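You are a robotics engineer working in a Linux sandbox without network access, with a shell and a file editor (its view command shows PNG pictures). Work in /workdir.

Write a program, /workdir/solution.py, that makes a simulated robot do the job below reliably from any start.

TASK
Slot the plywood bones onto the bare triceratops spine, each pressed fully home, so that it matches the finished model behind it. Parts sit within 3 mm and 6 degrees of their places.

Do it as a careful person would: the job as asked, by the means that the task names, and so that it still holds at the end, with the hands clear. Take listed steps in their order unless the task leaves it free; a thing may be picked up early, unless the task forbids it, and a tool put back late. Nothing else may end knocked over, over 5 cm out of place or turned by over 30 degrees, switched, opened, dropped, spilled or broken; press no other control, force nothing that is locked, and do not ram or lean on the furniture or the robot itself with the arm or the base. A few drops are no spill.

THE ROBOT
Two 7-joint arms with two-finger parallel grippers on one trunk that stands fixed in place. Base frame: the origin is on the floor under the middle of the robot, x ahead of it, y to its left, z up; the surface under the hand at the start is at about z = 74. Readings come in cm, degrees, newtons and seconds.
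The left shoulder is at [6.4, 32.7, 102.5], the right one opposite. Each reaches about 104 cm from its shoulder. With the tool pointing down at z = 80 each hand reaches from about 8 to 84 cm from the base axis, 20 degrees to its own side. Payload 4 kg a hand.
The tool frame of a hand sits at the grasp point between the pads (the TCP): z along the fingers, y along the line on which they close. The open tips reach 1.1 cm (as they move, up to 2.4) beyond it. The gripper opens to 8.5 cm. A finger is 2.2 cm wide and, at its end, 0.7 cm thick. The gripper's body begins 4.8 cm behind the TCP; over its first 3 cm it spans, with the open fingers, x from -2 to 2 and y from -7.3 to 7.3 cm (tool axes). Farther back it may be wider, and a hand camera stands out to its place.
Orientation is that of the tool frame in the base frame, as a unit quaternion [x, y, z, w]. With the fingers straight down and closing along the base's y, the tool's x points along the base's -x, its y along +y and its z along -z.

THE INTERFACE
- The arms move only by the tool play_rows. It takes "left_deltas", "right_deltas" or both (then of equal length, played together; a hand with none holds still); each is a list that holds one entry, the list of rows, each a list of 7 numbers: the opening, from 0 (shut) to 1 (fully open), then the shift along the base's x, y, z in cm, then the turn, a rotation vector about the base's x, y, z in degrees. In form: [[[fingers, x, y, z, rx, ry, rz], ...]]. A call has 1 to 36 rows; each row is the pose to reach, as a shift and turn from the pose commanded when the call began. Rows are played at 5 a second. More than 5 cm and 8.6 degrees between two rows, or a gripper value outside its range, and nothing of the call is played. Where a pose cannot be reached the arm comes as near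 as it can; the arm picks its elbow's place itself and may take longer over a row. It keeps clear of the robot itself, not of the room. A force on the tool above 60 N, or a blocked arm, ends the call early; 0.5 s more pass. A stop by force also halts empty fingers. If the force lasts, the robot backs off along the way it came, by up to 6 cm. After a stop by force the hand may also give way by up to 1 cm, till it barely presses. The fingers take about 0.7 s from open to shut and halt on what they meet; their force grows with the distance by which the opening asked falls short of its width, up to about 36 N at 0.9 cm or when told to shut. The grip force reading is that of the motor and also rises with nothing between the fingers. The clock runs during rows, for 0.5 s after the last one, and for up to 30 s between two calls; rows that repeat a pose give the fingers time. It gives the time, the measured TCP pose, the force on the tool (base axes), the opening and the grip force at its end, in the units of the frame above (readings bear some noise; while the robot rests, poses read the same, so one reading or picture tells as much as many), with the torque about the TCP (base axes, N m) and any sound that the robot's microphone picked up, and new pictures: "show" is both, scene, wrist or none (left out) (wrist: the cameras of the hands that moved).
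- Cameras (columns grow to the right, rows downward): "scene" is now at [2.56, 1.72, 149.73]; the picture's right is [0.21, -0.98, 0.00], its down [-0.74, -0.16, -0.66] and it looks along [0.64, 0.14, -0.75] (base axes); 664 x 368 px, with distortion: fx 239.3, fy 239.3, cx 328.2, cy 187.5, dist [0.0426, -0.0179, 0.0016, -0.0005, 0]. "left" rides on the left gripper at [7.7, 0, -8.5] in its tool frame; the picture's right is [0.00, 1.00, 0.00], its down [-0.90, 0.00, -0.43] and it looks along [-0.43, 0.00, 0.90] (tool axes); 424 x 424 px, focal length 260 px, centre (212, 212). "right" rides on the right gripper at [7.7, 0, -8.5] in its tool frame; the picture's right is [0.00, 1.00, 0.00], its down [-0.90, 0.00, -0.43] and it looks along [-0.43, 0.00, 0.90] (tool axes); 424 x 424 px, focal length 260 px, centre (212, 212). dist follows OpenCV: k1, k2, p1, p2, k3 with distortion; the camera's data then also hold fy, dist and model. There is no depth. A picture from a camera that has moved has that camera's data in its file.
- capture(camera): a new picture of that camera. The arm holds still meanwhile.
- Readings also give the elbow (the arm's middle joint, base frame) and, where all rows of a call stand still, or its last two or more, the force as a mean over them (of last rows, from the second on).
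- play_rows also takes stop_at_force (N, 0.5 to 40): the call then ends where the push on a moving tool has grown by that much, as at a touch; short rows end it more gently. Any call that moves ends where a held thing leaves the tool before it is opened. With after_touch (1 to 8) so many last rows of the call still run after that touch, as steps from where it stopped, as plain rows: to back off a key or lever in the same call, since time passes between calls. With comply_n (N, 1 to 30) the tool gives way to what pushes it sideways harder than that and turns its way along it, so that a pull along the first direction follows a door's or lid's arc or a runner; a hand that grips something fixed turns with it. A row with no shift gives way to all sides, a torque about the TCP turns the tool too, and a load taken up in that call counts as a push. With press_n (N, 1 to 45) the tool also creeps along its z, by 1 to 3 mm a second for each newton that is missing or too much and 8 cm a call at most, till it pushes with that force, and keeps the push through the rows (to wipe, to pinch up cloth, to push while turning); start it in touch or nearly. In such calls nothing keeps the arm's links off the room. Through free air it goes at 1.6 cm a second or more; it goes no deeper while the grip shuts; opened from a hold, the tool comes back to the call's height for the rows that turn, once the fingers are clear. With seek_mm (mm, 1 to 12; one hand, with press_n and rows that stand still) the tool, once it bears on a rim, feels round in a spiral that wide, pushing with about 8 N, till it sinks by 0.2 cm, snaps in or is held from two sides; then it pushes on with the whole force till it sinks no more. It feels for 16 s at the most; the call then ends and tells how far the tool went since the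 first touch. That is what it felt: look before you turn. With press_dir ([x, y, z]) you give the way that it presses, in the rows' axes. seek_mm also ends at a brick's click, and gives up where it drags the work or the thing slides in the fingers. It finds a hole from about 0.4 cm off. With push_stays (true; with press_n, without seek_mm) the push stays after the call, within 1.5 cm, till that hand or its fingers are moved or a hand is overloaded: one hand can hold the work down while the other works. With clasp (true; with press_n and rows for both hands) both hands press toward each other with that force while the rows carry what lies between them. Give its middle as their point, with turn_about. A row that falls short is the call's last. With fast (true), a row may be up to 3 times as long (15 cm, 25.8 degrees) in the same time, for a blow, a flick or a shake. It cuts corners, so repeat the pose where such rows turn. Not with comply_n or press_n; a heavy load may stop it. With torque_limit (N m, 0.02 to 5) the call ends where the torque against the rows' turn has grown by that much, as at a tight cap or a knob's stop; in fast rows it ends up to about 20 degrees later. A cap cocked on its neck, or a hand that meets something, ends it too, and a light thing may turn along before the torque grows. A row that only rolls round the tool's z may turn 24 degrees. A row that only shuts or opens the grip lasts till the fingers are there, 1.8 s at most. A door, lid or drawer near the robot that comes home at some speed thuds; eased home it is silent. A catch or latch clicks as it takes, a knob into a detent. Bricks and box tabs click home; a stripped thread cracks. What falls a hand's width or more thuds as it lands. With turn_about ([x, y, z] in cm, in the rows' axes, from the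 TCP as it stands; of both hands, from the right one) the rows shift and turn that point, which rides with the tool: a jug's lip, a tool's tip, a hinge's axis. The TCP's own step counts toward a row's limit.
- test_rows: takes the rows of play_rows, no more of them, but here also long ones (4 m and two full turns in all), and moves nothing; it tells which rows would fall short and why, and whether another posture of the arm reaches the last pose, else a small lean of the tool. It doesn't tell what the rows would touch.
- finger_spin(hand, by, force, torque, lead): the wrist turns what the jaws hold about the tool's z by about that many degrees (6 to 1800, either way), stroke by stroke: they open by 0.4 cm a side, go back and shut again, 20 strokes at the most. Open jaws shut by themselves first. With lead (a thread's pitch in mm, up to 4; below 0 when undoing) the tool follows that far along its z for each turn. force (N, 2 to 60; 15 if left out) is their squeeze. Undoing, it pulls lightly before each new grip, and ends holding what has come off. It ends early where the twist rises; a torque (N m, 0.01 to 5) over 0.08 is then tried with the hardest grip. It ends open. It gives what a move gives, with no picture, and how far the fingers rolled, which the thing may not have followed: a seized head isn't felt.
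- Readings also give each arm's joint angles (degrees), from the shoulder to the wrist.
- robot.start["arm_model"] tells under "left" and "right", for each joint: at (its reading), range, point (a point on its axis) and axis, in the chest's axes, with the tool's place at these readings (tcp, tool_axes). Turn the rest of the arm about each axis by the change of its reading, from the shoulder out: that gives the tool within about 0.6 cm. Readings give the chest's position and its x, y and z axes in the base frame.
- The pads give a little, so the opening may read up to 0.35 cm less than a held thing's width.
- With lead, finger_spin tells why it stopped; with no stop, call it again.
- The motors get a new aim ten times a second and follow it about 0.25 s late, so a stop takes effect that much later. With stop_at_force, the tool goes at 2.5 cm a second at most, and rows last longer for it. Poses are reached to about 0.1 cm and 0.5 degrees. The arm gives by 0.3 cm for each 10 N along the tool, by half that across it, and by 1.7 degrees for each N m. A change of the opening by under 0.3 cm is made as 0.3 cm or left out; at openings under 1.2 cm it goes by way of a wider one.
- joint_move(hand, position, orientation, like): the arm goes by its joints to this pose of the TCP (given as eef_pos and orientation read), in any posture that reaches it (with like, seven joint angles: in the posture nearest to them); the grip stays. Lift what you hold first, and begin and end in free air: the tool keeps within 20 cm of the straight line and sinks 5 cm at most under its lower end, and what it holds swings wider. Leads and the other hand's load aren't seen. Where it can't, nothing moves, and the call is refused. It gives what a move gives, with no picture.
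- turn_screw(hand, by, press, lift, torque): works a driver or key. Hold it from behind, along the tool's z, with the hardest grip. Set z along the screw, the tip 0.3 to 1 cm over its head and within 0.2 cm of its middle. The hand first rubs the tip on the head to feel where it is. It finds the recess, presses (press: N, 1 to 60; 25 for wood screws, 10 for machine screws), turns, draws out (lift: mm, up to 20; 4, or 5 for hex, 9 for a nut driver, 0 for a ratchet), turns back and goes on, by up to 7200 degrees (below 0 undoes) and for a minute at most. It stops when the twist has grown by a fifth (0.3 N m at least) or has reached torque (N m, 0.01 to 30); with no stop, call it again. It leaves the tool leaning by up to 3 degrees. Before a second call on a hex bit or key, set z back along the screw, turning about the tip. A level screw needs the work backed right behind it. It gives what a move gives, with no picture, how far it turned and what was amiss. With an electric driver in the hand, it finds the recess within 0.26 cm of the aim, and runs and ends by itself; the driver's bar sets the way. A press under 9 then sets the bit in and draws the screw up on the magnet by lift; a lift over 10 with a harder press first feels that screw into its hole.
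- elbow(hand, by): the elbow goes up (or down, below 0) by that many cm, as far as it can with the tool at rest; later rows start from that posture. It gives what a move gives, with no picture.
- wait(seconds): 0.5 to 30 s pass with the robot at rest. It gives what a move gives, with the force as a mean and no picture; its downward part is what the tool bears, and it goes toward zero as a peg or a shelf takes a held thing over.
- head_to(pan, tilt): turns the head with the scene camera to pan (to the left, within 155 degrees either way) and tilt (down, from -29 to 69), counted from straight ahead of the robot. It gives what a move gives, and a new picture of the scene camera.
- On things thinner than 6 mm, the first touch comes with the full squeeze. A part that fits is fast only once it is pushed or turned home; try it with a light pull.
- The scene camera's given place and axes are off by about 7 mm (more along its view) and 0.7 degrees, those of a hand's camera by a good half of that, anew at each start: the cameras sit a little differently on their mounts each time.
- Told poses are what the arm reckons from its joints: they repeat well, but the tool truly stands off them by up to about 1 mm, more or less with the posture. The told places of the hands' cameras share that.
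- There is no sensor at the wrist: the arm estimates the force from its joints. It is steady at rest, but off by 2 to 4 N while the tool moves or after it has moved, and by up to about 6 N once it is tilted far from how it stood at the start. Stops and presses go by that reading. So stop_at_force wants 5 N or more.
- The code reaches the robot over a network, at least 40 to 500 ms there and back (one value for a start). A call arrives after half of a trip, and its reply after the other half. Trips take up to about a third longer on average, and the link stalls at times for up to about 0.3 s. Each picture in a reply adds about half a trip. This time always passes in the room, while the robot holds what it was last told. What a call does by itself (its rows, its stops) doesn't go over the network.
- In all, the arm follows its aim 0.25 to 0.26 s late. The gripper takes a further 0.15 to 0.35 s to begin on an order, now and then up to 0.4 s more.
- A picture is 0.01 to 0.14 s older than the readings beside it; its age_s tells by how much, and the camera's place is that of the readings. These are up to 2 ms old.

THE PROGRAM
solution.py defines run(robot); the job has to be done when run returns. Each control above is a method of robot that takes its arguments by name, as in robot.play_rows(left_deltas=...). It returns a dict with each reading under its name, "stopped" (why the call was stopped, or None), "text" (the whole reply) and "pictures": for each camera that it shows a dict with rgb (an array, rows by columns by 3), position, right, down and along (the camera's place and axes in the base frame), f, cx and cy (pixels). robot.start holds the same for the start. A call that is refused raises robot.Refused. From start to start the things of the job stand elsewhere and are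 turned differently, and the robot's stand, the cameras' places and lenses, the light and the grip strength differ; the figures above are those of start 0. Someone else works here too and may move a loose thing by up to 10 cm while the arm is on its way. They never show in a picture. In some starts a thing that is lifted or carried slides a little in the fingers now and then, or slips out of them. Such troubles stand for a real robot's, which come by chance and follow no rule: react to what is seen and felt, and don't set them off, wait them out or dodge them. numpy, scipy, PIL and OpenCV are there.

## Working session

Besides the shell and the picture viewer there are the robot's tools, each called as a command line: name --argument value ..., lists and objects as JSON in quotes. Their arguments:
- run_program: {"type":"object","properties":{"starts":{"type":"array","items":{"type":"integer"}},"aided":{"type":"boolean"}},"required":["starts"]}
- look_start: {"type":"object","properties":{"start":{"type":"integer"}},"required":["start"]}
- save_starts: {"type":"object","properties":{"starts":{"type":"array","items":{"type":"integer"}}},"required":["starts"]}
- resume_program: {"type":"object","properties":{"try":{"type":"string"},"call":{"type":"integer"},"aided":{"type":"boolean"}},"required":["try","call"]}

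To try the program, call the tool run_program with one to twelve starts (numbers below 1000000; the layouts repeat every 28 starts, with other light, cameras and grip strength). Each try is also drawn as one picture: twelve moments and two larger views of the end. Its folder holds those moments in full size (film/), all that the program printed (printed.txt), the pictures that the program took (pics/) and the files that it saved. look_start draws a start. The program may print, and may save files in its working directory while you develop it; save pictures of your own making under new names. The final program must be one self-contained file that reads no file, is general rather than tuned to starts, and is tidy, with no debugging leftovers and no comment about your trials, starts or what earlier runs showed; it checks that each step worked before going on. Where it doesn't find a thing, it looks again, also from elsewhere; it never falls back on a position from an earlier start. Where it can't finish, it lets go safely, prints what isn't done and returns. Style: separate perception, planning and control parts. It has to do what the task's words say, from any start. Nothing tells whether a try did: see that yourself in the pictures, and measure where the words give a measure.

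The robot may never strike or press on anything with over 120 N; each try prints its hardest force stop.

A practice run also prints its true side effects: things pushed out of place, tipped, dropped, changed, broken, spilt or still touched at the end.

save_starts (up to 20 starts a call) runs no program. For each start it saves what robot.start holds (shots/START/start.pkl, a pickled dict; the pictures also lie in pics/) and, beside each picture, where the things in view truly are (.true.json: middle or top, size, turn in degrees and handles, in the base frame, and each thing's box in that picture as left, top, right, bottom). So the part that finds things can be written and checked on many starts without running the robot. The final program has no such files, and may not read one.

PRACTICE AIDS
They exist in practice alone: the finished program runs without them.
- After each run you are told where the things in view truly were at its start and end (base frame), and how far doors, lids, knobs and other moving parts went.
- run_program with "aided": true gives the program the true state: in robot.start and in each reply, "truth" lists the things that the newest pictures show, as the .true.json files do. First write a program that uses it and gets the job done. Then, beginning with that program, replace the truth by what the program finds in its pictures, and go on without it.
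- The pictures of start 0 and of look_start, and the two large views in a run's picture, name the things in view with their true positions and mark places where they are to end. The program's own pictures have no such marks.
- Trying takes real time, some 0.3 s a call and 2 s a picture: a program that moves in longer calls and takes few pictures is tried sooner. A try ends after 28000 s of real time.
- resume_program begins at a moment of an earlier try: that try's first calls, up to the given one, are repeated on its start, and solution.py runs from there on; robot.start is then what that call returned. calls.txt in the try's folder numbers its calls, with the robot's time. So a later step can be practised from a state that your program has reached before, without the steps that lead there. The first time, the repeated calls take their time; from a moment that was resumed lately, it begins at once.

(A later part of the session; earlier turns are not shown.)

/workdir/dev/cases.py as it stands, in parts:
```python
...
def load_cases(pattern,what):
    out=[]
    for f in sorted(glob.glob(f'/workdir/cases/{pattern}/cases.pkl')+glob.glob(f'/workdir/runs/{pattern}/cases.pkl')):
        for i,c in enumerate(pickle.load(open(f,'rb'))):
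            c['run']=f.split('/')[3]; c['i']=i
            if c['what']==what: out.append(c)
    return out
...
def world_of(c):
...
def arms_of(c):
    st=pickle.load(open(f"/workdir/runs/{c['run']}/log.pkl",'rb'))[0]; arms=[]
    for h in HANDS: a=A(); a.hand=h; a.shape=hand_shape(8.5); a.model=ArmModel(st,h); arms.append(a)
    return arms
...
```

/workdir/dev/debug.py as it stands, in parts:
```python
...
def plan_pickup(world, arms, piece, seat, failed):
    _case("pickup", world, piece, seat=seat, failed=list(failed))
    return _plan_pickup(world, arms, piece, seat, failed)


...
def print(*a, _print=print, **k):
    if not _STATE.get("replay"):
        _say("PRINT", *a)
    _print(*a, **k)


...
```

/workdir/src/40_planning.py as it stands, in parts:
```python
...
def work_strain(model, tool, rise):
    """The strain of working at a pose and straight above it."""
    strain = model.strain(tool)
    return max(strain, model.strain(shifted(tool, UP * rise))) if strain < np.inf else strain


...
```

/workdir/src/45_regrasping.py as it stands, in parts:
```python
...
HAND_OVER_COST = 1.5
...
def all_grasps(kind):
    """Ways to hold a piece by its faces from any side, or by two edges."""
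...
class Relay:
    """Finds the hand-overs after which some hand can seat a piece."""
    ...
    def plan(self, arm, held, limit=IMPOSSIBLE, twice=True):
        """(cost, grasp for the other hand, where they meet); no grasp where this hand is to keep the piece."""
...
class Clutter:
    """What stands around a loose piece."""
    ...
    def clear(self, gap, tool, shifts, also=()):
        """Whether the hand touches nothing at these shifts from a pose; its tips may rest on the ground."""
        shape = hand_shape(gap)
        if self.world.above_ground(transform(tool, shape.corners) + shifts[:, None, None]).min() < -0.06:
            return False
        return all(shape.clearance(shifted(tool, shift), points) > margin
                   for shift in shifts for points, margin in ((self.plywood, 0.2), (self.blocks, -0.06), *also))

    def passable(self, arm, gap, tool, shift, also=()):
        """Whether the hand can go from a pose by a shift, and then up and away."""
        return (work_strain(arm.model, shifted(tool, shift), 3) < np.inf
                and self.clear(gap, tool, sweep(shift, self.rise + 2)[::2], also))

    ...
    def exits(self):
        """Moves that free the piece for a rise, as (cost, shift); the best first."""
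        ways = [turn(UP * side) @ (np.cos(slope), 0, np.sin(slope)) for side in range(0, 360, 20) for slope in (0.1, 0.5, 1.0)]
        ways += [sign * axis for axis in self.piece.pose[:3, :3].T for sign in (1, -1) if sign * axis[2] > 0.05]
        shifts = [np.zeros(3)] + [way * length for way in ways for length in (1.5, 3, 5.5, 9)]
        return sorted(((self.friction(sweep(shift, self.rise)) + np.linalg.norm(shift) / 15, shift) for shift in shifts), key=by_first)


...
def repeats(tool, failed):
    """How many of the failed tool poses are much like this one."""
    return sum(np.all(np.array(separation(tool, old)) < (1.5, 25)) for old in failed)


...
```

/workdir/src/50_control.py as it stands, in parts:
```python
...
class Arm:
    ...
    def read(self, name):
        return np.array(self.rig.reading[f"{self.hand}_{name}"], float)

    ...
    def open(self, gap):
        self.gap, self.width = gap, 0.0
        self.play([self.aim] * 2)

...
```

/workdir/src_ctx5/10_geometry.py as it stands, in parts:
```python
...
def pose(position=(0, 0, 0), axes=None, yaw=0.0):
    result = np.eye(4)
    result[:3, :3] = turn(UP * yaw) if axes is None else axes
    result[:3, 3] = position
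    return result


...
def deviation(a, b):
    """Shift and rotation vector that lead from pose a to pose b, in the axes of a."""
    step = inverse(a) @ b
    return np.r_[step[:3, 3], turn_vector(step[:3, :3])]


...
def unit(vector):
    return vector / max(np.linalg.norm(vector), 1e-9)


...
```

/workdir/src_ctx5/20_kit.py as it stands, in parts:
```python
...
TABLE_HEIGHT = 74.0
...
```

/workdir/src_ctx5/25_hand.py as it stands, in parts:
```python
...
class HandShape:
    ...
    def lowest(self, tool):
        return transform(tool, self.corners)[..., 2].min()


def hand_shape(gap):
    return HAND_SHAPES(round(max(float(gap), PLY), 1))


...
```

```bash
cd /workdir && sed -n 250,290p src/45_regrasping.py; for f in cases w1 w9 v5 sub load; do echo "--- $f"; cat dev/$f.py; done
```

```text
    clutter, relay, frame = Clutter(world, piece), Relay(world, arms, piece, seat), piece.pose
    exits, candidates = [entry for entry in clutter.exits() if entry[0] < 4], []
    for arm in arms:
        onward = HAND_OVER_COST + min((cost for cost, _ in relay.finals[relay.other[arm]]), default=4.5)
        for cost, grasp in relay.finals[arm] + [(grasp.weakness + onward, grasp) for grasp in all_grasps(piece.kind)]:
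            tool = frame @ grasp.tool
            if tool[2, 2] < -0.3 and hand_shape(grasp.width).lowest(tool) > TABLE_HEIGHT - 0.06:
                own = work_strain(arm.model, tool, 3) + 1 + tool[2, 2] + 3 * repeats(tool, failed)
                candidates.append((own + cost, own, arm, grasp, tool))
    best, tried = None, 0
    for hope, own, arm, grasp, tool in sorted(candidates, key=by_first):
        limit = best.cost if best else IMPOSSIBLE
        if hope > limit - 0.5 or tried == 12:
            break
        if not all(clutter.clear(gap, tool, np.zeros((1, 3))) for gap in (grasp.gap, grasp.width)):
            continue
        entry = clutter.entry(arm, grasp.gap, tool, [(clutter.own, 0.3)])
        ways = exits[:5] + [(cost, shift) for cost, shift in exits[5:] if unit(shift) @ tool[:3, 2] < -0.75][:5]
        leave = entry is not None and next((way for way in ways if clutter.passable(arm, grasp.width, tool, way[1])), None)
        if leave:
            tried, cost = tried + 1, own + grasp.weakness + leave[0]
            cost += relay.plan(arm, grasp, limit - cost, twice=tried < 4 or not best)[0]
            if cost < limit - 1e-6:
                best = Approach(arm, grasp, tool, entry, leave[1], cost)
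    return best


def touches(clutter, arms, options):
    """Those of the options (cost, tool) in which the shut fingers fit, as (cost, arm, tool)."""
    for cost, tool in options:
        strains = {arm: work_strain(arm.model, tool, 2) for arm in arms}
        if min(strains.values()) < np.inf and clutter.clear(0, tool, np.zeros((1, 3))):
            yield from ((cost + strain, arm, tool) for arm, strain in strains.items() if strain < np.inf)


def plan_touch(clutter, rated, shift):
    """The cheapest of the touches to which the hand can come, and from which it can go by a shift; or None."""
    for cost, arm, tool in sorted(rated, key=by_first)[:150]:
        if clutter.clear(0, tool, sweep(shift, 0)[::2]):
            entry = clutter.entry(arm, 0, shifted(tool, UP), [(clutter.own, 0.3)])
            if entry is not None and clutter.passable(arm, 0, shifted(tool, UP + shift), entry):
--- cases
exec(open('/workdir/dev/load.py').read())
import os
from multiprocessing import Pool
def load_cases(pattern,what):
    out=[]
    for f in sorted(glob.glob(f'/workdir/cases/{pattern}/cases.pkl')+glob.glob(f'/workdir/runs/{pattern}/cases.pkl')):
        for i,c in enumerate(pickle.load(open(f,'rb'))):
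            c['run']=f.split('/')[3]; c['i']=i
            if c['what']==what: out.append(c)
    return out
class A: pass
def world_of(c):
    w=World(); w.dress_model(('middle rib','long rib','short rib'))
    for b in w.boards: b.origin=b.link.pose=c['boards'][b.name].copy(); b.found=True
    w.table_top=c['table']; names={b.name:b for b in w.boards+[w.table,w.nowhere]}
    for p,(k,n,f,s) in zip(w.pieces,c['pieces']): p.put(names[n],f); p.seat=s
    views=[]
    for v in c.get('views',[]):
        V=View(v['picture'],Link(v['mount'])); V.mask=v['mask'].copy(); views.append(V)
    return w,w.pieces[c['index']],views
def arms_of(c):
    st=pickle.load(open(f"/workdir/runs/{c['run']}/log.pkl",'rb'))[0]; arms=[]
    for h in HANDS: a=A(); a.hand=h; a.shape=hand_shape(8.5); a.model=ArmModel(st,h); arms.append(a)
    return arms
def true_of(c,w,p):
    known=[q.middle for q in w.pieces if q is not p and q.kind==p.kind]
    ts=[t for v in c['views'] for t in v['truth'] or [] if t['name'].endswith(p.kind) and all(np.linalg.norm(k-t['centre'])>1 for k in known)]
    return ts[-1] if ts else None
--- w1
exec(open('dev/cases.py').read())
c=load_cases(sys.argv[1],'stray')[int(sys.argv[2])]
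w,p,views=world_of(c); T=true_of(c,w,p); true=np.array(T['centre']); print(T)
clues=[Clue(w,v,p) for v in views]
for pl in likely_places(w,clues,c['lost_at']):
    print('place',pl)
    for s,g in stray_guesses(w,[k for k in clues if k.view.shows(pl)][-6:],p,pl): print('   ',round(s,2),transform(g,p.plate.middle)-true,g[:3,1],g[:3,2])
print(locate_stray(w,p,clues,c['lost_at'],c['usual']),p.middle-true)
ims=[]
for k in clues[-5:]:
    v=k.view.around(true,9); ims.append(cv2.resize(overlay(v,[p]),(300,300),interpolation=cv2.INTER_AREA))
ims+=[ims[0]*0]*(5-len(ims))
for k in clues[-5:]:
    u=copy.copy(k.view); u.rgb=np.dstack([(k.map+1)*127]*3); ims.append(cv2.resize(u.around(true,9).rgb.astype(np.uint8),(300,300)))
montage(ims,5)
--- w9
exec(open('dev/cases.py').read())
def test(name,w,p,views,true):
    clues=[Clue(w,v,p) for v in views]
    b=min(w.holders+[w.spine],key=lambda b:b.fixed[0].distances(true[None])[0]); vs=[v for v in views if v.shows(b.link.pose[:3,3])][-6:]
    t=time.time(); out=[]; G=outline_guesses(b,vs,p); t=time.time()-t
    for g in G:
        p.link.pose=g; d=np.linalg.norm(p.middle-true)
        seen=[(v.around(p.middle,8),w.bodies()+[p]) for v in vs]
        f=fit(seen,{p.link:LOOSE_PLAY,**{v.slack:PAIR_PLAY for v,_ in seen}},STRAY_STEPS)
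        face=transform(p.pose,p.plate.dots[::7])
        out.append(f"{d:.1f}>{np.linalg.norm(p.middle-true):.1f} r{support(f,[p]):.2f} c{np.mean([c.at(face,1.0) for c in clues]):.1f}")
        for v in vs: v.slack.pose=np.eye(4)
    print(name,p.kind,b.name,len(vs),f'{t:.1f}s',' | '.join(out),flush=True)
seen=set()
for c in load_cases('01[12]*','stray'):
    w,p,views=world_of(c); T=true_of(c,w,p)
    if T and T.get('tilt')==90 and 75.9<T['centre'][2]<77.1 and abs(T['foot_top_z'][1]-T['foot_top_z'][0])<0.8 and (c['run'],p.kind,len(views)) not in seen:
        seen.add((c['run'],p.kind,len(views))); test(c['run'],w,p,views,np.array(T['centre']))
--- v5
exec(open('dev/drops.py').read())
import os
from multiprocessing import Pool
KNOWN=pickle.load(open('dev/known.pkl','rb')) if os.path.exists('dev/known.pkl') else {}
NS=eval(os.environ.get('NS','(5,)'))
def scene(k):
    r=RECS[k]; w,views=restore(r); w.table.found=True
    for j in range(k):
        if RECS[j]['run']==r['run'] and j in KNOWN: w.pieces.append(Piece(RECS[j]['kind'],w.table,KNOWN[j]))
    p=Piece(r['kind'],w.table,pose()); w.pieces.append(p)
    return r,w,views,p
def one(k):
    cv2.setNumThreads(1)
    r,w,views,p=scene(k); t=time.time(); true=np.array(r['true']['centre'])
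    out=f"{k:2d} {r['kind']:13s}"
    for n in NS:
        p.put(w.nowhere,pose()); u=locate_stray(w,p,[Clue(w,v,p) for v in views[:n]],r['last'][:3,3],[w.spine.link.pose@f for kk,f in seats(('middle rib','long rib','short rib')) if kk==p.kind and not any(np.allclose(q.link.pose[:3,3],f[:3,3],atol=1) for q in w.on(w.spine))][:1]); g=p.link.pose
        out+=f" | {u:.2f} {np.linalg.norm(transform(g,p.plate.middle)-true):4.1f} {np.degrees(np.arccos(g[2,2]))-r['true']['tilt']:4.0f} {time.time()-t:2.0f}s"; t=time.time()
    near=[v.around(true,8) for v in views]; best=(0,0,g)
    return out,best[2],[cv2.resize(overlay(v,w.bodies()+[p]),(300,300),interpolation=cv2.INTER_AREA) for v in near[:5]]
if __name__=='__main__':
    ks=list(map(int,sys.argv[1:])) or range(len(RECS)); ims=[]
    with Pool(2) as P:
        for k,(o,g,im) in zip(ks,P.imap(one,ks)):
            print(o,flush=True); ims+=im+[im[0]*0]*(5-len(im))
            if np.linalg.norm(transform(g,SHAPES[RECS[k]['kind']].middle)-RECS[k]['true']['centre'])<.6: KNOWN[k]=g
    pickle.dump(KNOWN,open('dev/known.pkl','wb'))
    montage(ims[:30],5)
--- sub
def sub(path, old, new, count=1):
    path='/workdir/'+path
    s=open(path).read()
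    assert s.count(old)>=1, (path, old)
    open(path,'w').write(s.replace(old,new) if count==0 else s.replace(old,new,count))
--- load
import glob,sys,pickle,time
for f in sorted(glob.glob('/workdir/src/[0-8]*.py')):
    exec(compile(open(f).read(),f,'exec'))
np.set_printoptions(suppress=True,linewidth=200,precision=2)
def overlay(v,bodies):
    label,_=render(v,bodies)
    im=cv2.resize(v.rgb.astype(np.uint8)[:,:,::-1],None,fx=FINE,fy=FINE,interpolation=cv2.INTER_CUBIC)
    e=(label!=np.roll(label,1,0))|(label!=np.roll(label,1,1))
    im[e]=(255,255,0)
    m=cv2.resize(v.mask,None,fx=FINE,fy=FINE,interpolation=cv2.INTER_NEAREST)
    im[(m!=np.roll(m,1,0))|(m!=np.roll(m,1,1))]=(0,0,255)
    return im
def montage(ims,nc,path='v/o.png',scale=1):
    ims=[cv2.resize(i,None,fx=scale,fy=scale,interpolation=cv2.INTER_AREA) for i in ims]
    H=max(i.shape[0] for i in ims);W=max(i.shape[1] for i in ims)
    ims=[np.pad(i,((0,H-i.shape[0]),(0,W-i.shape[1]),(0,0))) for i in ims]
    while len(ims)%nc: ims.append(np.zeros_like(ims[0]))
    cv2.imwrite(path,np.vstack([np.hstack(ims[i:i+nc]) for i in range(0,len(ims),nc)]))
def eef(L,h): return pose(L[h+'_eef_pos'],Rotation.from_quat(L[h+'_orientation']).as_matrix())
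```

```bash
cd /workdir && grep -n "PRINT\|CRASH\|DROP\|LAZY\|FORCED\|STOP.*60\|force" runs/012_start62/trace.txt | cut -c1-220 | head -60; cat runs/012_start62/printed.txt | tail -30
```

```text
123:    DROP
128:PRINT hip bone: the piece slipped out of the left hand
177:      #48 t172 l 4r [55.42 13.24 88.75] F [ 1.8 -1.3  2.8] gap 0.0 [9, 50, -29, 65, 22, 82, -17] STOP stopped in row 4 (left hand): the force on the tool changed by as much as was asked; the commanded pose now lies o
183:PRINT hip bone: it lay where it could not be gripped
234:      #66 t234 l 4r [55.78 13.46 89.36] F [ 2.9 -0.6  2.9] gap 0.0 [4, 53, -41, 64, 31, 85, 18] STOP stopped in row 4 (left hand): the force on the tool changed by as much as was asked; the commanded pose now lies on
235:      #67 t235 l 17r [55.73 13.49 88.75] F [ 2.  -0.6  1.7] gap 0.0 [4, 53, -41, 65, 31, 84, 18] STOP stopped in row 1 (left hand): the force on the tool passed its limit at 60 N (the readings are from after the stop
240:PRINT hip bone: it lay where it could not be gripped
291:      #84 t296 l 4r [55.47 12.96 88.75] F [ 1.1 -0.1  1.7] gap 0.0 [8, 49, -26, 67, 14, 79, -51] STOP stopped in row 4 (left hand): the force on the tool changed by as much as was asked; the commanded pose now lies o
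297:PRINT hip bone: it lay where it could not be gripped
355:PRINT hip bone: it lay where it could not be gripped
414:PRINT hip bone: it lay where it could not be gripped
465:      #141 t514 l 4r [55.76 12.8  88.78] F [ 1.5 -0.9  0.2] gap 0.99 [10, 49, -22, 65, 12, 79, -89] STOP stopped in row 4 (left hand): the force on the tool passed its limit at 60 N (the readings are from after the s
471:PRINT hip bone: it lay where it could not be gripped
521:      #158 t574 l 4r [55.1  13.71 88.91] F [ 1.7 -0.2  0. ] gap 0.19 [-1, 57, -56, 67, 42, 88, 50] STOP stopped in row 4 (left hand): the force on the tool passed its limit at 60 N (the readings are from after the st
527:PRINT hip bone: it lay where it could not be gripped
587:PRINT hip bone: it lay where it could not be gripped
696:    LAZY
831:    LAZY
832:    #270 t854 l 15r [58.26  9.52 91.03] F [1.7 0.4 0.4] gap 0.61 [13, 44, -22, 69, 16, 70, -20] STOP stopped in row 11 (left hand): the force on the tool changed by as much as was asked; the commanded pose now lies o
842:    LAZY
843:    #274 t860 l 15r [58.25  9.45 90.67] F [0.6 1.3 0.7] gap 0.61 [14, 45, -21, 68, 16, 70, -20] STOP stopped in row 12 (left hand): the force on the tool changed by as much as was asked; the commanded pose now lies o
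912:    LAZY
1224:PRINT hind leg: the grasp does not suit its seat
1331:    DROP
1336:PRINT hind leg: the piece slipped out of the right hand
1430:    LAZY
1469:PRINT done 10 CPU 363 calls 525 t 1478.0
hip bone: the piece slipped out of the left hand
hip bone: it lay where it could not be gripped
hip bone: it lay where it could not be gripped
hip bone: it lay where it could not be gripped
hip bone: it lay where it could not be gripped
hip bone: it lay where it could not be gripped
hip bone: it lay where it could not be gripped
hip bone: it lay where it could not be gripped
hip bone: it lay where it could not be gripped
hind leg: the grasp does not suit its seat
hind leg: the piece slipped out of the right hand
done 10 CPU 363 calls 525 t 1478.0
```

```bash
cd /workdir && sed -n 118,300p runs/012_start62/trace.txt | grep -v "^ *fit\|> park\|#.*capture" | cut -c1-200 | head -150
```

```text
    #30 t104 l 5r [65.42 29.7  82.24] F [ 0.3 -0.2 -2.2] gap 0.61 [0, 51, -7, 70, 6, 60, -70] 
    holds hip bone left tilt 0 tool in piece [0.   0.   6.05] pad 2.4
  > hover  left hip bone
    #31 t110 r 21r [ 42.95 -40.08 104.19] F [-0.2  0.2  0.5] gap 8.51 [0, 4, 13, 104, -4, 63, 19] 
    #32 t112 r 8r [ 35.35 -52.02 104.99] F [-2.1  0.9 -0.3] gap 8.51 [-11, 6, 25, 100, -3, 75, 4] 
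    DROP
    #33 t118 l 23r [59.75 11.91 97.53] F [ 1.6 -1.3 -0.8] gap 1.67 [10, 42, -25, 61, 17, 80, -17] 
    #34 t120 l 3r [59.75 11.92 97.53] F [ 1.6 -1.2 -0.8] gap 0.0 [10, 42, -25, 61, 17, 80, -17] 
    TROUBLE the piece slipped out of the left hand
  TROUBLE the piece slipped out of the left hand
PRINT hip bone: the piece slipped out of the left hand
> recover 
  #35 t121 l 2r [59.75 11.92 97.53] F [ 1.6 -1.2 -0.8] gap 2.01 [10, 42, -25, 61, 17, 80, -17] 
  > get_clear  left
  > get_clear  right
> advance  hip bone
  > search  hip bone
    > observe  hip bone   
      #36 t122 r 3r [ 35.41 -51.98 105.01] F [-1.1  1.  -0.5] gap 8.51 [-11, 6, 24, 100, -2, 74, 3] 
      #37 t124 l 6r [ 57.19  11.93 108.05] F [ 1.7 -0.3 -0.9] gap 8.51 [13, 20, -22, 82, 23, 60, -40] 
      > locate  spine  
        spine [57.9   5.52 73.99] -105.0 ERR [-0.2  -0.18] 0.0
        = True cpu 0.5
    > examine  hip bone   
      > observe  hip bone   
        #39 t130 l 19r [56.56 16.66 93.85] F [-0.7 -0.5  0.3] gap 8.51 [17, 28, 1, 92, -4, 48, -134] 
        > locate  spine  
          spine [57.98  5.56 74.02] -105.0 ERR [-0.12 -0.14] 0.0
          = True cpu 0.7
      > observe  hip bone   
        #41 t135 l 20r [58.16  9.62 93.92] F [ 1.1 -0.3 -0.4] gap 8.51 [12, 43, -30, 69, 27, 73, -20] 
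        #42 t139 l 16r [59.31  4.93 93.9 ] F [ 1.4 -0.7 -0.5] gap 8.51 [18, 57, -44, 47, 43, 95, 71] 
        > locate  spine  
          spine [57.98  5.61 74.01] -105.0 ERR [-0.12 -0.09] 0.0
          = True cpu 0.4
      > locate_stray  hip bone   
        stray 0.54 [59.62 11.71 86.88] normal [0.24 0.87 0.44] ERR [-0.08  0.01 -0.02] tilt 26/26
        = 0.5422306800135644 cpu 14.1
      = True cpu 16.0
    = None cpu 16.9
  > pick_up  hip bone
    > plan_pickup   hip bone [-7.   0.   9.5] 
      = None cpu 3.2
    > draw_out  hip bone
      > plan_drag   hip bone 
        left cost -2.5 tip [54.88 13.53 86.44] dir [-0.18  0.1  -0.98] in [ 0.45 -0.26  2.45] by [-7.52  2.74  0.  ]
        =  cpu 3.2
      > poise  
        #44 t164 l 16r [55.86 13.02 93.92] F [ 0.8 -1.7 -0.8] gap 8.51 [10, 48, -30, 59, 21, 90, -16] 
        #45 t166 l 2r [55.86 13.01 93.93] F [ 0.8 -1.7 -0.8] gap 0.0 [10, 48, -30, 59, 21, 90, -16] 
        #46 t168 l 7r [55.87 12.99 92.27] F [ 0.5 -1.7  2.4] gap 0.0 [10, 49, -30, 61, 22, 88, -16] 
        #47 t170 l 6r [55.41 13.29 89.85] F [ 1.5 -1.   1.2] gap 0.0 [9, 50, -29, 64, 22, 83, -17] 
        = True cpu 0.0
      #48 t172 l 4r [55.42 13.24 88.75] F [ 1.8 -1.3  2.8] gap 0.0 [9, 50, -29, 65, 22, 82, -17] STOP stopped in row 4 (left hand): the force on the tool changed by as much as was asked; the commanded
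      #49 t177 l 17r [47.92 16.   88.3 ] F [ 3.6 -1.  -0.6] gap 0.0 [5, 41, -30, 86, 20, 71, -20] 
      #50 t179 l 9r [48.39 15.76 91.75] F [ 0.3 -1.1 -0.5] gap 0.0 [6, 39, -30, 82, 19, 77, -18] 
      = None cpu 3.3
    TROUBLE it lay where it could not be gripped
  TROUBLE it lay where it could not be gripped
PRINT hip bone: it lay where it could not be gripped
> recover 
  #51 t181 l 2r [48.38 15.77 91.74] F [ 0.8 -1.3 -0.6] gap 2.01 [6, 39, -30, 82, 19, 76, -19] 
  > get_clear  left
    #52 t183 l 6r [48.33 15.7  94.13] F [ 1.5 -0.8 -2.5] gap 2.01 [6, 38, -31, 80, 18, 80, -18] 
  > get_clear  right
> advance  hip bone
  > search  hip bone
    > observe  hip bone   
      #53 t184 r 3r [ 35.42 -51.99 105.01] F [-2.   0.6 -0.6] gap 8.51 [-12, 6, 25, 100, -3, 75, 4] 
      #54 t186 l 8r [ 50.04  15.69 108.1 ] F [ 2.3 -0.2 -1.7] gap 8.51 [-18, 9, -42, 98, 4, 51, 5] 
      > locate  spine  
        spine [57.94  5.55 74.  ] -105.0 ERR [-0.16 -0.15] 0.0
        = True cpu 0.5
    > examine  hip bone   
      > observe  hip bone   
        #56 t192 l 20r [57.74 15.83 94.56] F [1.  0.  0.6] gap 8.51 [14, 29, -5, 89, 0, 50, -130] 
        #57 t193 l 3r [58.12 15.76 93.86] F [ 0.2 -1.1  0.8] gap 8.51 [15, 30, -2, 88, -1, 50, -137] 
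        > locate  spine  
          spine [58.    5.56 74.02] -105.0 ERR [-0.1  -0.14] 0.0
          = True cpu 0.7
      > observe  hip bone   
        #59 t199 l 20r [58.7   9.23 93.84] F [ 1.9 -1.  -0.5] gap 8.51 [9, 40, -34, 78, 32, 63, -26] 
        #60 t202 l 14r [59.04  5.34 93.87] F [ 1.6 -0.5  0.1] gap 8.51 [11, 48, -48, 68, 47, 77, 46] 
        > locate  spine  
          spine [57.96  5.56 74.01] -105.0 ERR [-0.14 -0.14] 0.0
          = True cpu 0.4
      > locate_stray  hip bone   
        stray 0.54 [59.59 11.69 86.89] normal [0.23 0.87 0.44] ERR [-0.11 -0.01 -0.01] tilt 26/26
        = 0.5389532817096869 cpu 14.8
      = True cpu 16.7
    = None cpu 17.5
  > pick_up  hip bone
    > plan_pickup   hip bone [-7.   0.   9.5] 
      = None cpu 3.2
    > draw_out  hip bone
      > plan_drag   hip bone 
        left cost -2.4 tip [55.02 13.72 86.43] dir [-0.18  0.1  -0.98] in [ 0.45 -0.26  2.45] by [-7.52  2.74  0.  ]
        =  cpu 3.5
      > poise  
        #62 t227 l 9r [56.01 13.22 93.9 ] F [ 1.  -2.2  0.1] gap 8.51 [5, 51, -42, 59, 30, 92, 19] 
        #63 t228 l 2r [56.01 13.22 93.88] F [ 1.  -2.1  0.2] gap 0.0 [5, 51, -42, 59, 30, 92, 19] 
        #64 t231 l 7r [56.02 13.19 92.21] F [ 0.5 -0.8  1.4] gap 0.0 [5, 52, -42, 60, 30, 90, 19] 
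        #65 t233 l 6r [55.53 13.5  89.78] F [ 0.6 -1.3  1.6] gap 0.0 [4, 53, -41, 64, 30, 86, 18] 
        = True cpu 0.0
      #66 t234 l 4r [55.78 13.46 89.36] F [ 2.9 -0.6  2.9] gap 0.0 [4, 53, -41, 64, 31, 85, 18] STOP stopped in row 4 (left hand): the force on the tool changed by as much as was asked; the commanded 
      #67 t235 l 17r [55.73 13.49 88.75] F [ 2.  -0.6  1.7] gap 0.0 [4, 53, -41, 65, 31, 84, 18] STOP stopped in row 1 (left hand): the force on the tool passed its limit at 60 N (the readings are fro
      #68 t238 l 9r [56.01 13.14 92.24] F [ 0.7 -1.3 -1. ] gap 0.0 [5, 52, -41, 60, 30, 90, 19] 
      = None cpu 3.5
    TROUBLE it lay where it could not be gripped
  TROUBLE it lay where it could not be gripped
PRINT hip bone: it lay where it could not be gripped
> recover 
  #69 t239 l 2r [56.01 13.13 92.2 ] F [ 1.1 -1.5 -0.7] gap 2.01 [6, 52, -41, 60, 30, 90, 19] 
  > get_clear  left
    #70 t241 l 5r [56.03 13.19 94.15] F [ 1.9  0.2 -1.8] gap 2.01 [6, 51, -41, 58, 29, 92, 20] 
  > get_clear  right
> advance  hip bone
  > search  hip bone
    > observe  hip bone   
      #71 t242 r 3r [ 35.4  -52.   105.01] F [-1.1  1.   0.3] gap 8.51 [-12, 6, 25, 100, -3, 75, 4] 
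      #72 t244 l 7r [ 58.4   13.91 108.07] F [ 1.3 -1.7 -1.6] gap 8.47 [-23, 32, -58, 76, 15, 65, 30] 
      > locate  spine  
        spine [57.9   5.53 74.01] -105.0 ERR [-0.2  -0.17] -0.0
        = True cpu 0.4
    > examine  hip bone   
      > observe  hip bone   
        #74 t250 l 21r [56.85 16.2  96.45] F [ 0.2 -1.8 -0.5] gap 8.47 [6, 27, -13, 90, 1, 51, -108] 
        #75 t252 l 7r [56.53 16.62 94.16] F [ 1.9 -0.5  0.4] gap 8.47 [14, 28, -4, 92, -2, 49, -136] 
        > locate  spine  
          spine [58.    5.59 74.02] -105.0 ERR [-0.1  -0.11] 0.0
          = True cpu 0.7
      > observe  hip bone   
        #77 t258 l 20r [58.25  9.65 94.34] F [ 0.8 -0.1 -0.5] gap 8.47 [11, 43, -33, 69, 29, 75, -21] 
        #78 t262 l 16r [59.34  4.97 94.25] F [ 0.7  0.2 -0.5] gap 8.47 [18, 57, -46, 47, 45, 96, 70] 
        > locate  spine  
          spine [57.97  5.6  74.01] -105.0 ERR [-0.13 -0.1 ] 0.0
          = True cpu 0.5
      > locate_stray  hip bone   
        stray 0.55 [59.6  11.7  86.87] normal [0.23 0.86 0.45] ERR [-0.1   0.   -0.03] tilt 27/27
        = 0.5484200041624654 cpu 14.4
      = True cpu 16.3
    = None cpu 17.1
  > pick_up  hip bone
    > plan_pickup   hip bone [-7.   0.   9.5] 
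      = None cpu 3.5
    > draw_out  hip bone
      > plan_drag   hip bone 
        left cost -2.4 tip [54.79 13.02 86.44] dir [-0.21 -0.   -0.98] in [0.52 0.   2.45] by [-7.52  2.74  0.  ]
        =  cpu 3.6
      > poise  
```

```bash
cd /workdir && export OMP_NUM_THREADS=1 OPENBLAS_NUM_THREADS=1 && python3 dev/w1.py 012_start62 0 | tail -12; cat > dev/x1.py <<'E'
exec(open('dev/cases.py').read())
cs=load_cases(sys.argv[1],'pickup')
for c in cs[:int(sys.argv[2])]:
    w,p,_=world_of(c); arms=arms_of(c)
    cl=Clutter(w,p); ex=cl.exits()
    print(c['i'],p.kind,p.middle,[(round(a,1),s) for a,s in ex[:4]], 'in spine', deviation(w.spine.link.pose@c['seat'],p.pose))
    r=plan_pickup(w,arms,p,c['seat'],c['failed'])
    print('  ',r and (r.arm.hand,r.cost,r.entry,r.leave))
E
python3 dev/x1.py 012_start62 10
```

```text
    1.02 [ 0.08 -0.13 -0.34] [0.23 0.86 0.45] [ 0.88  0.   -0.47]
    0.98 [ 0.22  0.26 -0.43] [0.25 0.9  0.36] [-0.69  0.43 -0.59]
    0.97 [ 0.21  0.3  -0.15] [-0.23  0.37  0.9 ] [ 0.77  0.63 -0.06]
place [58.8  8.4 78.6]
    0.75 [ 0.45 -0.26 -2.41] [0.42 0.77 0.47] [ 0.31 -0.61  0.73]
    0.7 [ 0.86 -0.25 -2.28] [-0.01  0.89  0.46] [ 0.87  0.23 -0.44]
    0.65 [-0.52 -0.13 -2.58] [0.06 0.88 0.47] [-0.49 -0.39  0.78]
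    0.56 [-1.63  0.43 -2.77] [-0.11  0.88  0.45] [-0.98 -0.18  0.12]
    0.56 [ 1.38  0.31 -2.92] [0.37 0.8  0.48] [-0.18  0.57 -0.8 ]
    0.54 [ 0.   -0.15 -2.9 ] [0.2 0.9 0.4] [-0.91  0.32 -0.27]
    0.53 [-0.13  0.59 -3.1 ] [0.43 0.77 0.48] [ 0.23  0.42 -0.88]
0.5422306800135644 [-0.08  0.01 -0.02]
1 hip bone [59.62 11.71 86.88] [(np.float64(0.2), array([0., 0., 0.])), (np.float64(0.2), array([-0.16, -0.63,  1.35])), (np.float64(0.3), array([-0.14, -0.8 ,  1.26])), (np.float64(0.3), array([0.14, 0.8 , 1.26]))] in spine [-0.01  1.05  1.   25.91  0.25 -0.16]
   None
3 hip bone [59.59 11.69 86.89] [(np.float64(0.2), array([0., 0., 0.])), (np.float64(0.2), array([-0.17, -0.63,  1.35])), (np.float64(0.3), array([-0.14, -0.8 ,  1.26])), (np.float64(0.3), array([ 0.14, -0.8 ,  1.26]))] in spine [-0.03  1.08  1.   25.92  0.12 -0.05]
   None
5 hip bone [59.6  11.7  86.87] [(np.float64(0.2), array([0., 0., 0.])), (np.float64(0.2), array([-0.17, -0.66,  1.34])), (np.float64(0.3), array([-0.14, -0.8 ,  1.26])), (np.float64(0.3), array([0.14, 0.8 , 1.26]))] in spine [-0.02  1.09  1.01 26.82  0.24 -0.15]
   None
7 hip bone [59.59 11.67 86.91] [(np.float64(0.2), array([0., 0., 0.])), (np.float64(0.2), array([-0.17, -0.64,  1.35])), (np.float64(0.3), array([-0.14, -0.8 ,  1.26])), (np.float64(0.3), array([0.14, 0.8 , 1.26]))] in spine [-0.03  1.09  1.03 26.22  0.13 -0.04]
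   None
9 hip bone [59.51 11.57 86.96] [(np.float64(0.2), array([0., 0., 0.])), (np.float64(0.2), array([-0.16, -0.65,  1.34])), (np.float64(0.2), array([-0.14, -0.8 ,  1.26])), (np.float64(0.2), array([ 0.14, -0.8 ,  1.26]))] in spine [-0.08  1.23  1.09 26.49  0.44 -0.23]
   None
11 hip bone [59.58 11.69 86.9 ] [(np.float64(0.2), array([0., 0., 0.])), (np.float64(0.2), array([-0.17, -0.64,  1.35])), (np.float64(0.3), array([-0.14, -0.8 ,  1.26])), (np.float64(0.3), array([0.14, 0.8 , 1.26]))] in spine [-0.03  1.06  1.03 26.07  0.13 -0.07]
   None
13 hip bone [58.73 12.07 86.88] [(np.float64(0.2), array([0., 0., 0.])), (np.float64(0.2), array([-0.16, -0.65,  1.34])), (np.float64(0.2), array([0.14, 0.8 , 1.26])), (np.float64(0.3), array([-0.14, -0.8 ,  1.26]))] in spine [ 0.01  1.06  1.01 26.35  0.23 -0.09]
   None
15 hip bone [58.75 12.08 86.89] [(np.float64(0.2), array([0., 0., 0.])), (np.float64(0.2), array([-0.16, -0.62,  1.36])), (np.float64(0.3), array([-0.14, -0.8 ,  1.26])), (np.float64(0.3), array([0.14, 0.8 , 1.26]))] in spine [-0.02  1.02  1.   25.4   0.11  0.01]
   None
17 hip bone [58.81 12.25 86.26] [(np.float64(0.2), array([0., 0., 0.])), (np.float64(0.3), array([0.01, 0.  , 1.5 ])), (np.float64(0.4), array([0.02, 0.  , 3.  ])), (np.float64(0.5), array([0.04, 0.  , 5.5 ]))] in spine [ -0.01   0.01   0.11   0.63   0.18 179.76]
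   ('right', np.float64(4.475272407945789), array([-0.81,  0.22,  2.36]), array([0., 0., 0.]))
19 hind leg [ 65.63 -30.39  76.11] [(np.float64(0.1), array([0., 0., 0.])), (np.float64(0.1), array([0.81, 0.  , 1.26])), (np.float64(0.1), array([0.76, 0.28, 1.26])), (np.float64(0.1), array([0.62, 0.52, 1.26]))] in spine [36.47 23.71 -0.78 83.21 41.08 42.17]
   ('right', np.float64(3.940594659756675), array([-0.02,  0.03,  2.5 ]), array([0., 0., 0.]))
```

View /workdir/v/o.png

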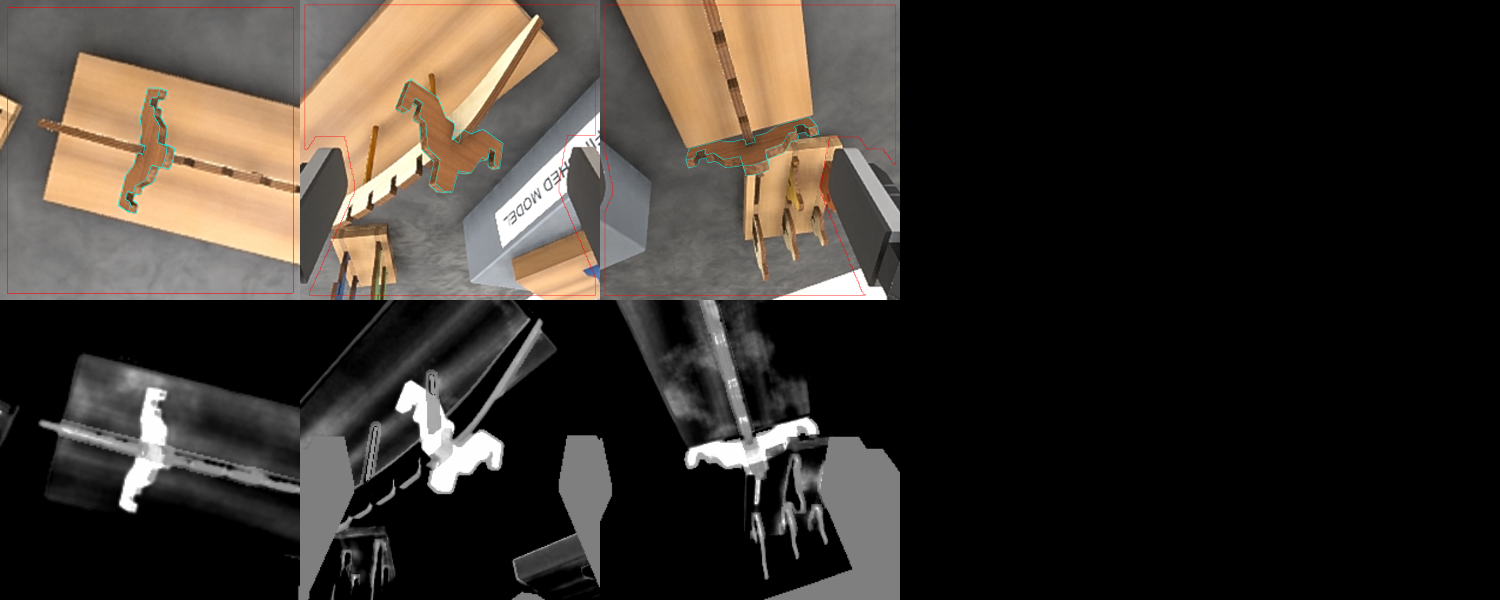

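```bash
cd /workdir && export OMP_NUM_THREADS=1 OPENBLAS_NUM_THREADS=1 && cat > dev/x2.py <<'E'
exec(open('dev/cases.py').read())
c=load_cases(sys.argv[1],'pickup')[int(sys.argv[2])]
world,piece,_=world_of(c); arms=arms_of(c); seat=c['seat']; failed=c['failed']
clutter, relay, frame = Clutter(world, piece), Relay(world, arms, piece, seat), piece.pose
exits, candidates = [entry for entry in clutter.exits() if entry[0] < 4], []
print({a.hand:len(relay.finals[a]) for a in arms}, clutter.rise)
for arm in arms:
    onward = HAND_OVER_COST + min((cost for cost, _ in relay.finals[relay.other[arm]]), default=4.5)
    for cost, grasp in relay.finals[arm] + [(grasp.weakness + onward, grasp) for grasp in all_grasps(piece.kind)]:
        tool = frame @ grasp.tool
        if tool[2, 2] < -0.3 and hand_shape(grasp.width).lowest(tool) > TABLE_HEIGHT - 0.06:
            own = work_strain(arm.model, tool, 3) + 1 + tool[2, 2] + 3 * repeats(tool, failed)
            candidates.append((own + cost, own, arm, grasp, tool))
print(len(candidates))
for hope, own, arm, grasp, tool in sorted(candidates, key=by_first)[:25]:
    cl=all(clutter.clear(gap, tool, np.zeros((1, 3))) for gap in (grasp.gap, grasp.width))
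    entry = clutter.entry(arm, grasp.gap, tool, [(clutter.own, 0.3)])
    ways = exits[:5] + [(cost, shift) for cost, shift in exits[5:] if unit(shift) @ tool[:3, 2] < -0.75][:5]
    leave = next((way for way in ways if clutter.passable(arm, grasp.width, tool, way[1])), None)
    print(round(hope,1),arm.hand,grasp.width,grasp.tool[:3,3],tool[:3,2],cl,entry,leave,relay.plan(arm,grasp,30,False)[0])
E
python3 dev/x2.py 012_start62 0
```

```text
{'left': 0, 'right': 0} 7.153230325050302
3828
6.1 left 0.6 [3.2 0.  2.1] [ 0.11  0.42 -0.9 ] True [-0.54 -2.12  4.5 ] (np.float64(0.15190727893700157), array([0., 0., 0.])) 30
6.1 left 0.6 [2.7  0.   2.63] [ 0.11  0.42 -0.9 ] True [-0.27 -1.06  2.25] (np.float64(0.15190727893700157), array([0., 0., 0.])) 30
6.1 left 0.6 [2.2  0.   2.77] [ 0.11  0.42 -0.9 ] True [-0.27 -1.06  2.25] (np.float64(0.15190727893700157), array([0., 0., 0.])) 30
6.1 left 0.6 [1.2  0.   4.41] [ 0.11  0.42 -0.9 ] False None None 30
6.1 left 0.6 [0.7  0.   4.45] [ 0.11  0.42 -0.9 ] False None None 30
6.1 left 0.6 [0.2  0.   4.45] [ 0.11  0.42 -0.9 ] False None None 30
6.1 left 0.6 [-0.3   0.    4.45] [ 0.11  0.42 -0.9 ] False None None 30
6.1 left 0.6 [-0.8   0.    4.45] [ 0.11  0.42 -0.9 ] False None None 30
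6.1 left 0.6 [-1.3   0.    4.39] [ 0.11  0.42 -0.9 ] False None None 30
6.1 left 0.6 [-2.3   0.    2.75] [ 0.11  0.42 -0.9 ] True [-0.27 -1.06  2.25] (np.float64(0.15190727893700157), array([0., 0., 0.])) 30
6.1 left 0.6 [-2.8   0.    2.61] [ 0.11  0.42 -0.9 ] True [-0.27 -1.06  2.25] (np.float64(0.15190727893700157), array([0., 0., 0.])) 30
6.1 right 0.6 [3.2 0.  2.1] [ 0.11  0.42 -0.9 ] True [-0.54 -2.12  4.5 ] (np.float64(0.15190727893700157), array([0., 0., 0.])) 30
6.1 right 0.6 [2.7  0.   2.63] [ 0.11  0.42 -0.9 ] True [-0.27 -1.06  2.25] (np.float64(0.15190727893700157), array([0., 0., 0.])) 30
6.1 right 0.6 [2.2  0.   2.77] [ 0.11  0.42 -0.9 ] True [-0.27 -1.06  2.25] (np.float64(0.15190727893700157), array([0., 0., 0.])) 30
6.1 right 0.6 [1.2  0.   4.41] [ 0.11  0.42 -0.9 ] False None None 30
6.1 right 0.6 [0.7  0.   4.45] [ 0.11  0.42 -0.9 ] False None None 30
6.1 right 0.6 [0.2  0.   4.45] [ 0.11  0.42 -0.9 ] False None None 30
6.1 right 0.6 [-0.3   0.    4.45] [ 0.11  0.42 -0.9 ] False None None 30
6.1 right 0.6 [-0.8   0.    4.45] [ 0.11  0.42 -0.9 ] False None None 30
6.1 right 0.6 [-1.3   0.    4.39] [ 0.11  0.42 -0.9 ] False None None 30
6.1 right 0.6 [-2.3   0.    2.75] [ 0.11  0.42 -0.9 ] True [-0.27 -1.06  2.25] (np.float64(0.15190727893700157), array([0., 0., 0.])) 30
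6.1 right 0.6 [-2.8   0.    2.61] [ 0.11  0.42 -0.9 ] True [-0.27 -1.06  2.25] (np.float64(0.15190727893700157), array([0., 0., 0.])) 30
6.1 left 0.6 [0.2  0.   5.55] [ 0.11  0.42 -0.9 ] False None None 30
6.1 left 0.6 [-3.3   0.    1.89] [ 0.11  0.42 -0.9 ] True [-0.54 -2.12  4.5 ] (np.float64(0.15190727893700157), array([0., 0., 0.])) 30
6.1 right 0.6 [0.2  0.   5.55] [ 0.11  0.42 -0.9 ] False None None 30
```

```bash
cd /workdir && ls runs/012_start62 | head -20; grep -n "60 N" runs/012_start62/trace.txt | cut -c1-700; grep -n "60 N" runs/0{09,10,11,12}*/trace.txt | cut -c1-160
```

```text
calls.txt
cases.pkl
film
film.png
log.pkl
pics
printed.txt
solution.py
trace.txt
235:      #67 t235 l 17r [55.73 13.49 88.75] F [ 2.  -0.6  1.7] gap 0.0 [4, 53, -41, 65, 31, 84, 18] STOP stopped in row 1 (left hand): the force on the tool passed its limit at 60 N (the readings are from after the stop); the commanded pose is now the measured one
465:      #141 t514 l 4r [55.76 12.8  88.78] F [ 1.5 -0.9  0.2] gap 0.99 [10, 49, -22, 65, 12, 79, -89] STOP stopped in row 4 (left hand): the force on the tool passed its limit at 60 N (the readings are from after the stop); the commanded pose is now the measured one
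521:      #158 t574 l 4r [55.1  13.71 88.91] F [ 1.7 -0.2  0. ] gap 0.19 [-1, 57, -56, 67, 42, 88, 50] STOP stopped in row 4 (left hand): the force on the tool passed its limit at 60 N (the readings are from after the stop); the commanded pose is now the measured one
runs/012_start62/trace.txt:235:      #67 t235 l 17r [55.73 13.49 88.75] F [ 2.  -0.6  1.7] gap 0.0 [4, 53, -41, 65, 31, 84, 18] STOP stopped in row 1 (left hand
runs/012_start62/trace.txt:465:      #141 t514 l 4r [55.76 12.8  88.78] F [ 1.5 -0.9  0.2] gap 0.99 [10, 49, -22, 65, 12, 79, -89] STOP stopped in row 4 (left h
runs/012_start62/trace.txt:521:      #158 t574 l 4r [55.1  13.71 88.91] F [ 1.7 -0.2  0. ] gap 0.19 [-1, 57, -56, 67, 42, 88, 50] STOP stopped in row 4 (left hagrep: runs/009*/trace.txt: No such file or directory
grep: runs/010*/trace.txt: No such file or directory
```

```bash
cd /workdir && for r in 59 63 67 68 73; do echo "== $r"; grep -n -B14 "PRINT.*not seen to be home" runs/012_start$r/trace.txt | grep -v "#.*capture" | cut -c1-190 | head -32; done
```

```text
== 59
558-      #198 t545 r 2r [66.34 -8.73 88.43] F [-4.2 -0.8 14.7] gap 0.0 [25, 54, 8, 50, -7, 76, -19]  heard: snap
559-      #199 t546 r 5r [66.34 -8.73 88.45] F [-1.1  0.5  1.5] gap 0.0 [25, 55, 8, 49, -7, 76, -19] 
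560-      = True cpu 0.0
561-    > sits_home  right foreleg 
562-      > withdraw  right
563-        #200 t548 r 7r [66.36 -8.77 93.99] F [-1.2  0.2 -0.7] gap 0.0 [24, 53, 8, 43, -6, 84, -19] 
565-      > gauge_seated  foreleg 
566-        fit [0. 0.] slack [0. 0. 0. 0. 0. 0.]
567-        seated [ 0.02  0.01  0.05  0.18  0.34 -0.06]
568-        = False cpu 0.3
569-      = False cpu 0.4
570-    TROUBLE it is not seen to be home
571-  TROUBLE it is not seen to be home
572:PRINT foreleg: it is not seen to be home
== 63
400-      = True cpu 0.0
401-  > release  hind leg
402-    #139 t350 r 2r [ 58.84 -10.49  85.31] F [0.3 0.5 0.3] gap 1.5 [24, 45, 3, 75, -3, 59, 18] 
403-    > sits_home  right hind leg 
404-      > withdraw  right
405-        #140 t353 r 9r [ 58.86 -10.46  93.97] F [-0.1  0.7 -0.3] gap 1.5 [24, 40, 3, 68, -3, 71, 18] 
407-      > gauge_seated  hind leg 
408-        fit [0.33 0.11] slack [0. 0. 0. 0. 0. 0.]
409-        seated [0. 0. 0. 0. 0. 0.]
410-        = False cpu 1.8
411-      = False cpu 1.8
412-    TROUBLE it is not seen to be home
413-  TROUBLE it is not seen to be home
414:PRINT hind leg: it is not seen to be home
== 67
1249-      = True cpu 0.0
1250-  > release  short rib
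1251-    #476 t1396 r 2r [63.71  7.   89.65] F [-0.5 -0.5  1.6] gap 1.47 [48, 61, 35, 39, -23, 79, -47] 
1252-    > sits_home  right short rib 
1253-      > withdraw  right
1254-        #477 t1398 r 6r [63.69  7.   94.07] F [-0.2  0.7  0. ] gap 1.47 [47, 59, 34, 33, -22, 86, -48] 
1256-      > gauge_seated  short rib 
1257-        fit [0.35 0.11] slack [0. 0. 0. 0. 0. 0.]
1258-        seated [0. 0. 0. 0. 0. 0.]
1259-        = False cpu 2.0
1260-      = False cpu 2.0
1261-    TROUBLE it is not seen to be home
1262-  TROUBLE it is not seen to be home
1263:PRINT short rib: it is not seen to be home
== 68
744-      #267 t727 l 2r [53.12  9.32 89.01] F [-7.   5.7 50.7] gap 0.0 [12, 40, -26, 84, 20, 60, -73] 
745-      #268 t730 l 13r [53.13  9.36 89.03] F [-0.5  0.2  0.9] gap 0.0 [12, 40, -26, 84, 20, 60, -73]  heard: snap
746-      = True cpu 0.0
747-    > sits_home  left hind leg 
748-      > withdraw  left
749-        #269 t732 l 7r [53.12  9.31 93.92] F [ 0.5  1.2 -0.7] gap 0.0 [12, 36, -27, 80, 18, 66, -71] 
751-      > gauge_seated  hind leg 
752-        fit [0. 0.] slack [0. 0. 0. 0. 0. 0.]
753-        seated [-0.    0.    0.05  0.04 -0.27  0.01]
754-        = False cpu 0.4
755-      = False cpu 0.5
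756-    TROUBLE it is not seen to be home
757-  TROUBLE it is not seen to be home
758:PRINT hind leg: it is not seen to be home
== 73
501-      #175 t506 r 2r [44.33 -4.77 89.04] F [-0.5 -1.7 13.2] gap 0.0 [38, 32, 3, 94, -2, 54, 26]  heard: snap
502-      #176 t507 r 2r [44.33 -4.77 89.06] F [1.4 0.6 4.5] gap 0.0 [38, 32, 3, 94, -2, 54, 26] 
503-      = True cpu 0.0
504-    > sits_home  right hind leg 
505-      > withdraw  right
506-        #177 t510 r 7r [44.31 -4.8  93.95] F [-0.2 -0.8 -0.4] gap 0.0 [38, 28, 3, 90, -1, 62, 25] 
508-      > gauge_seated  hind leg 
509-        fit [0. 0.] slack [0. 0. 0. 0. 0. 0.]
510-        seated [-0.   -0.    0.05  0.01 -0.5  -0.01]
511-        = False cpu 0.4
512-      = False cpu 0.4
513-    TROUBLE it is not seen to be home
514-  TROUBLE it is not seen to be home
515:PRINT hind leg: it is not seen to be home
```

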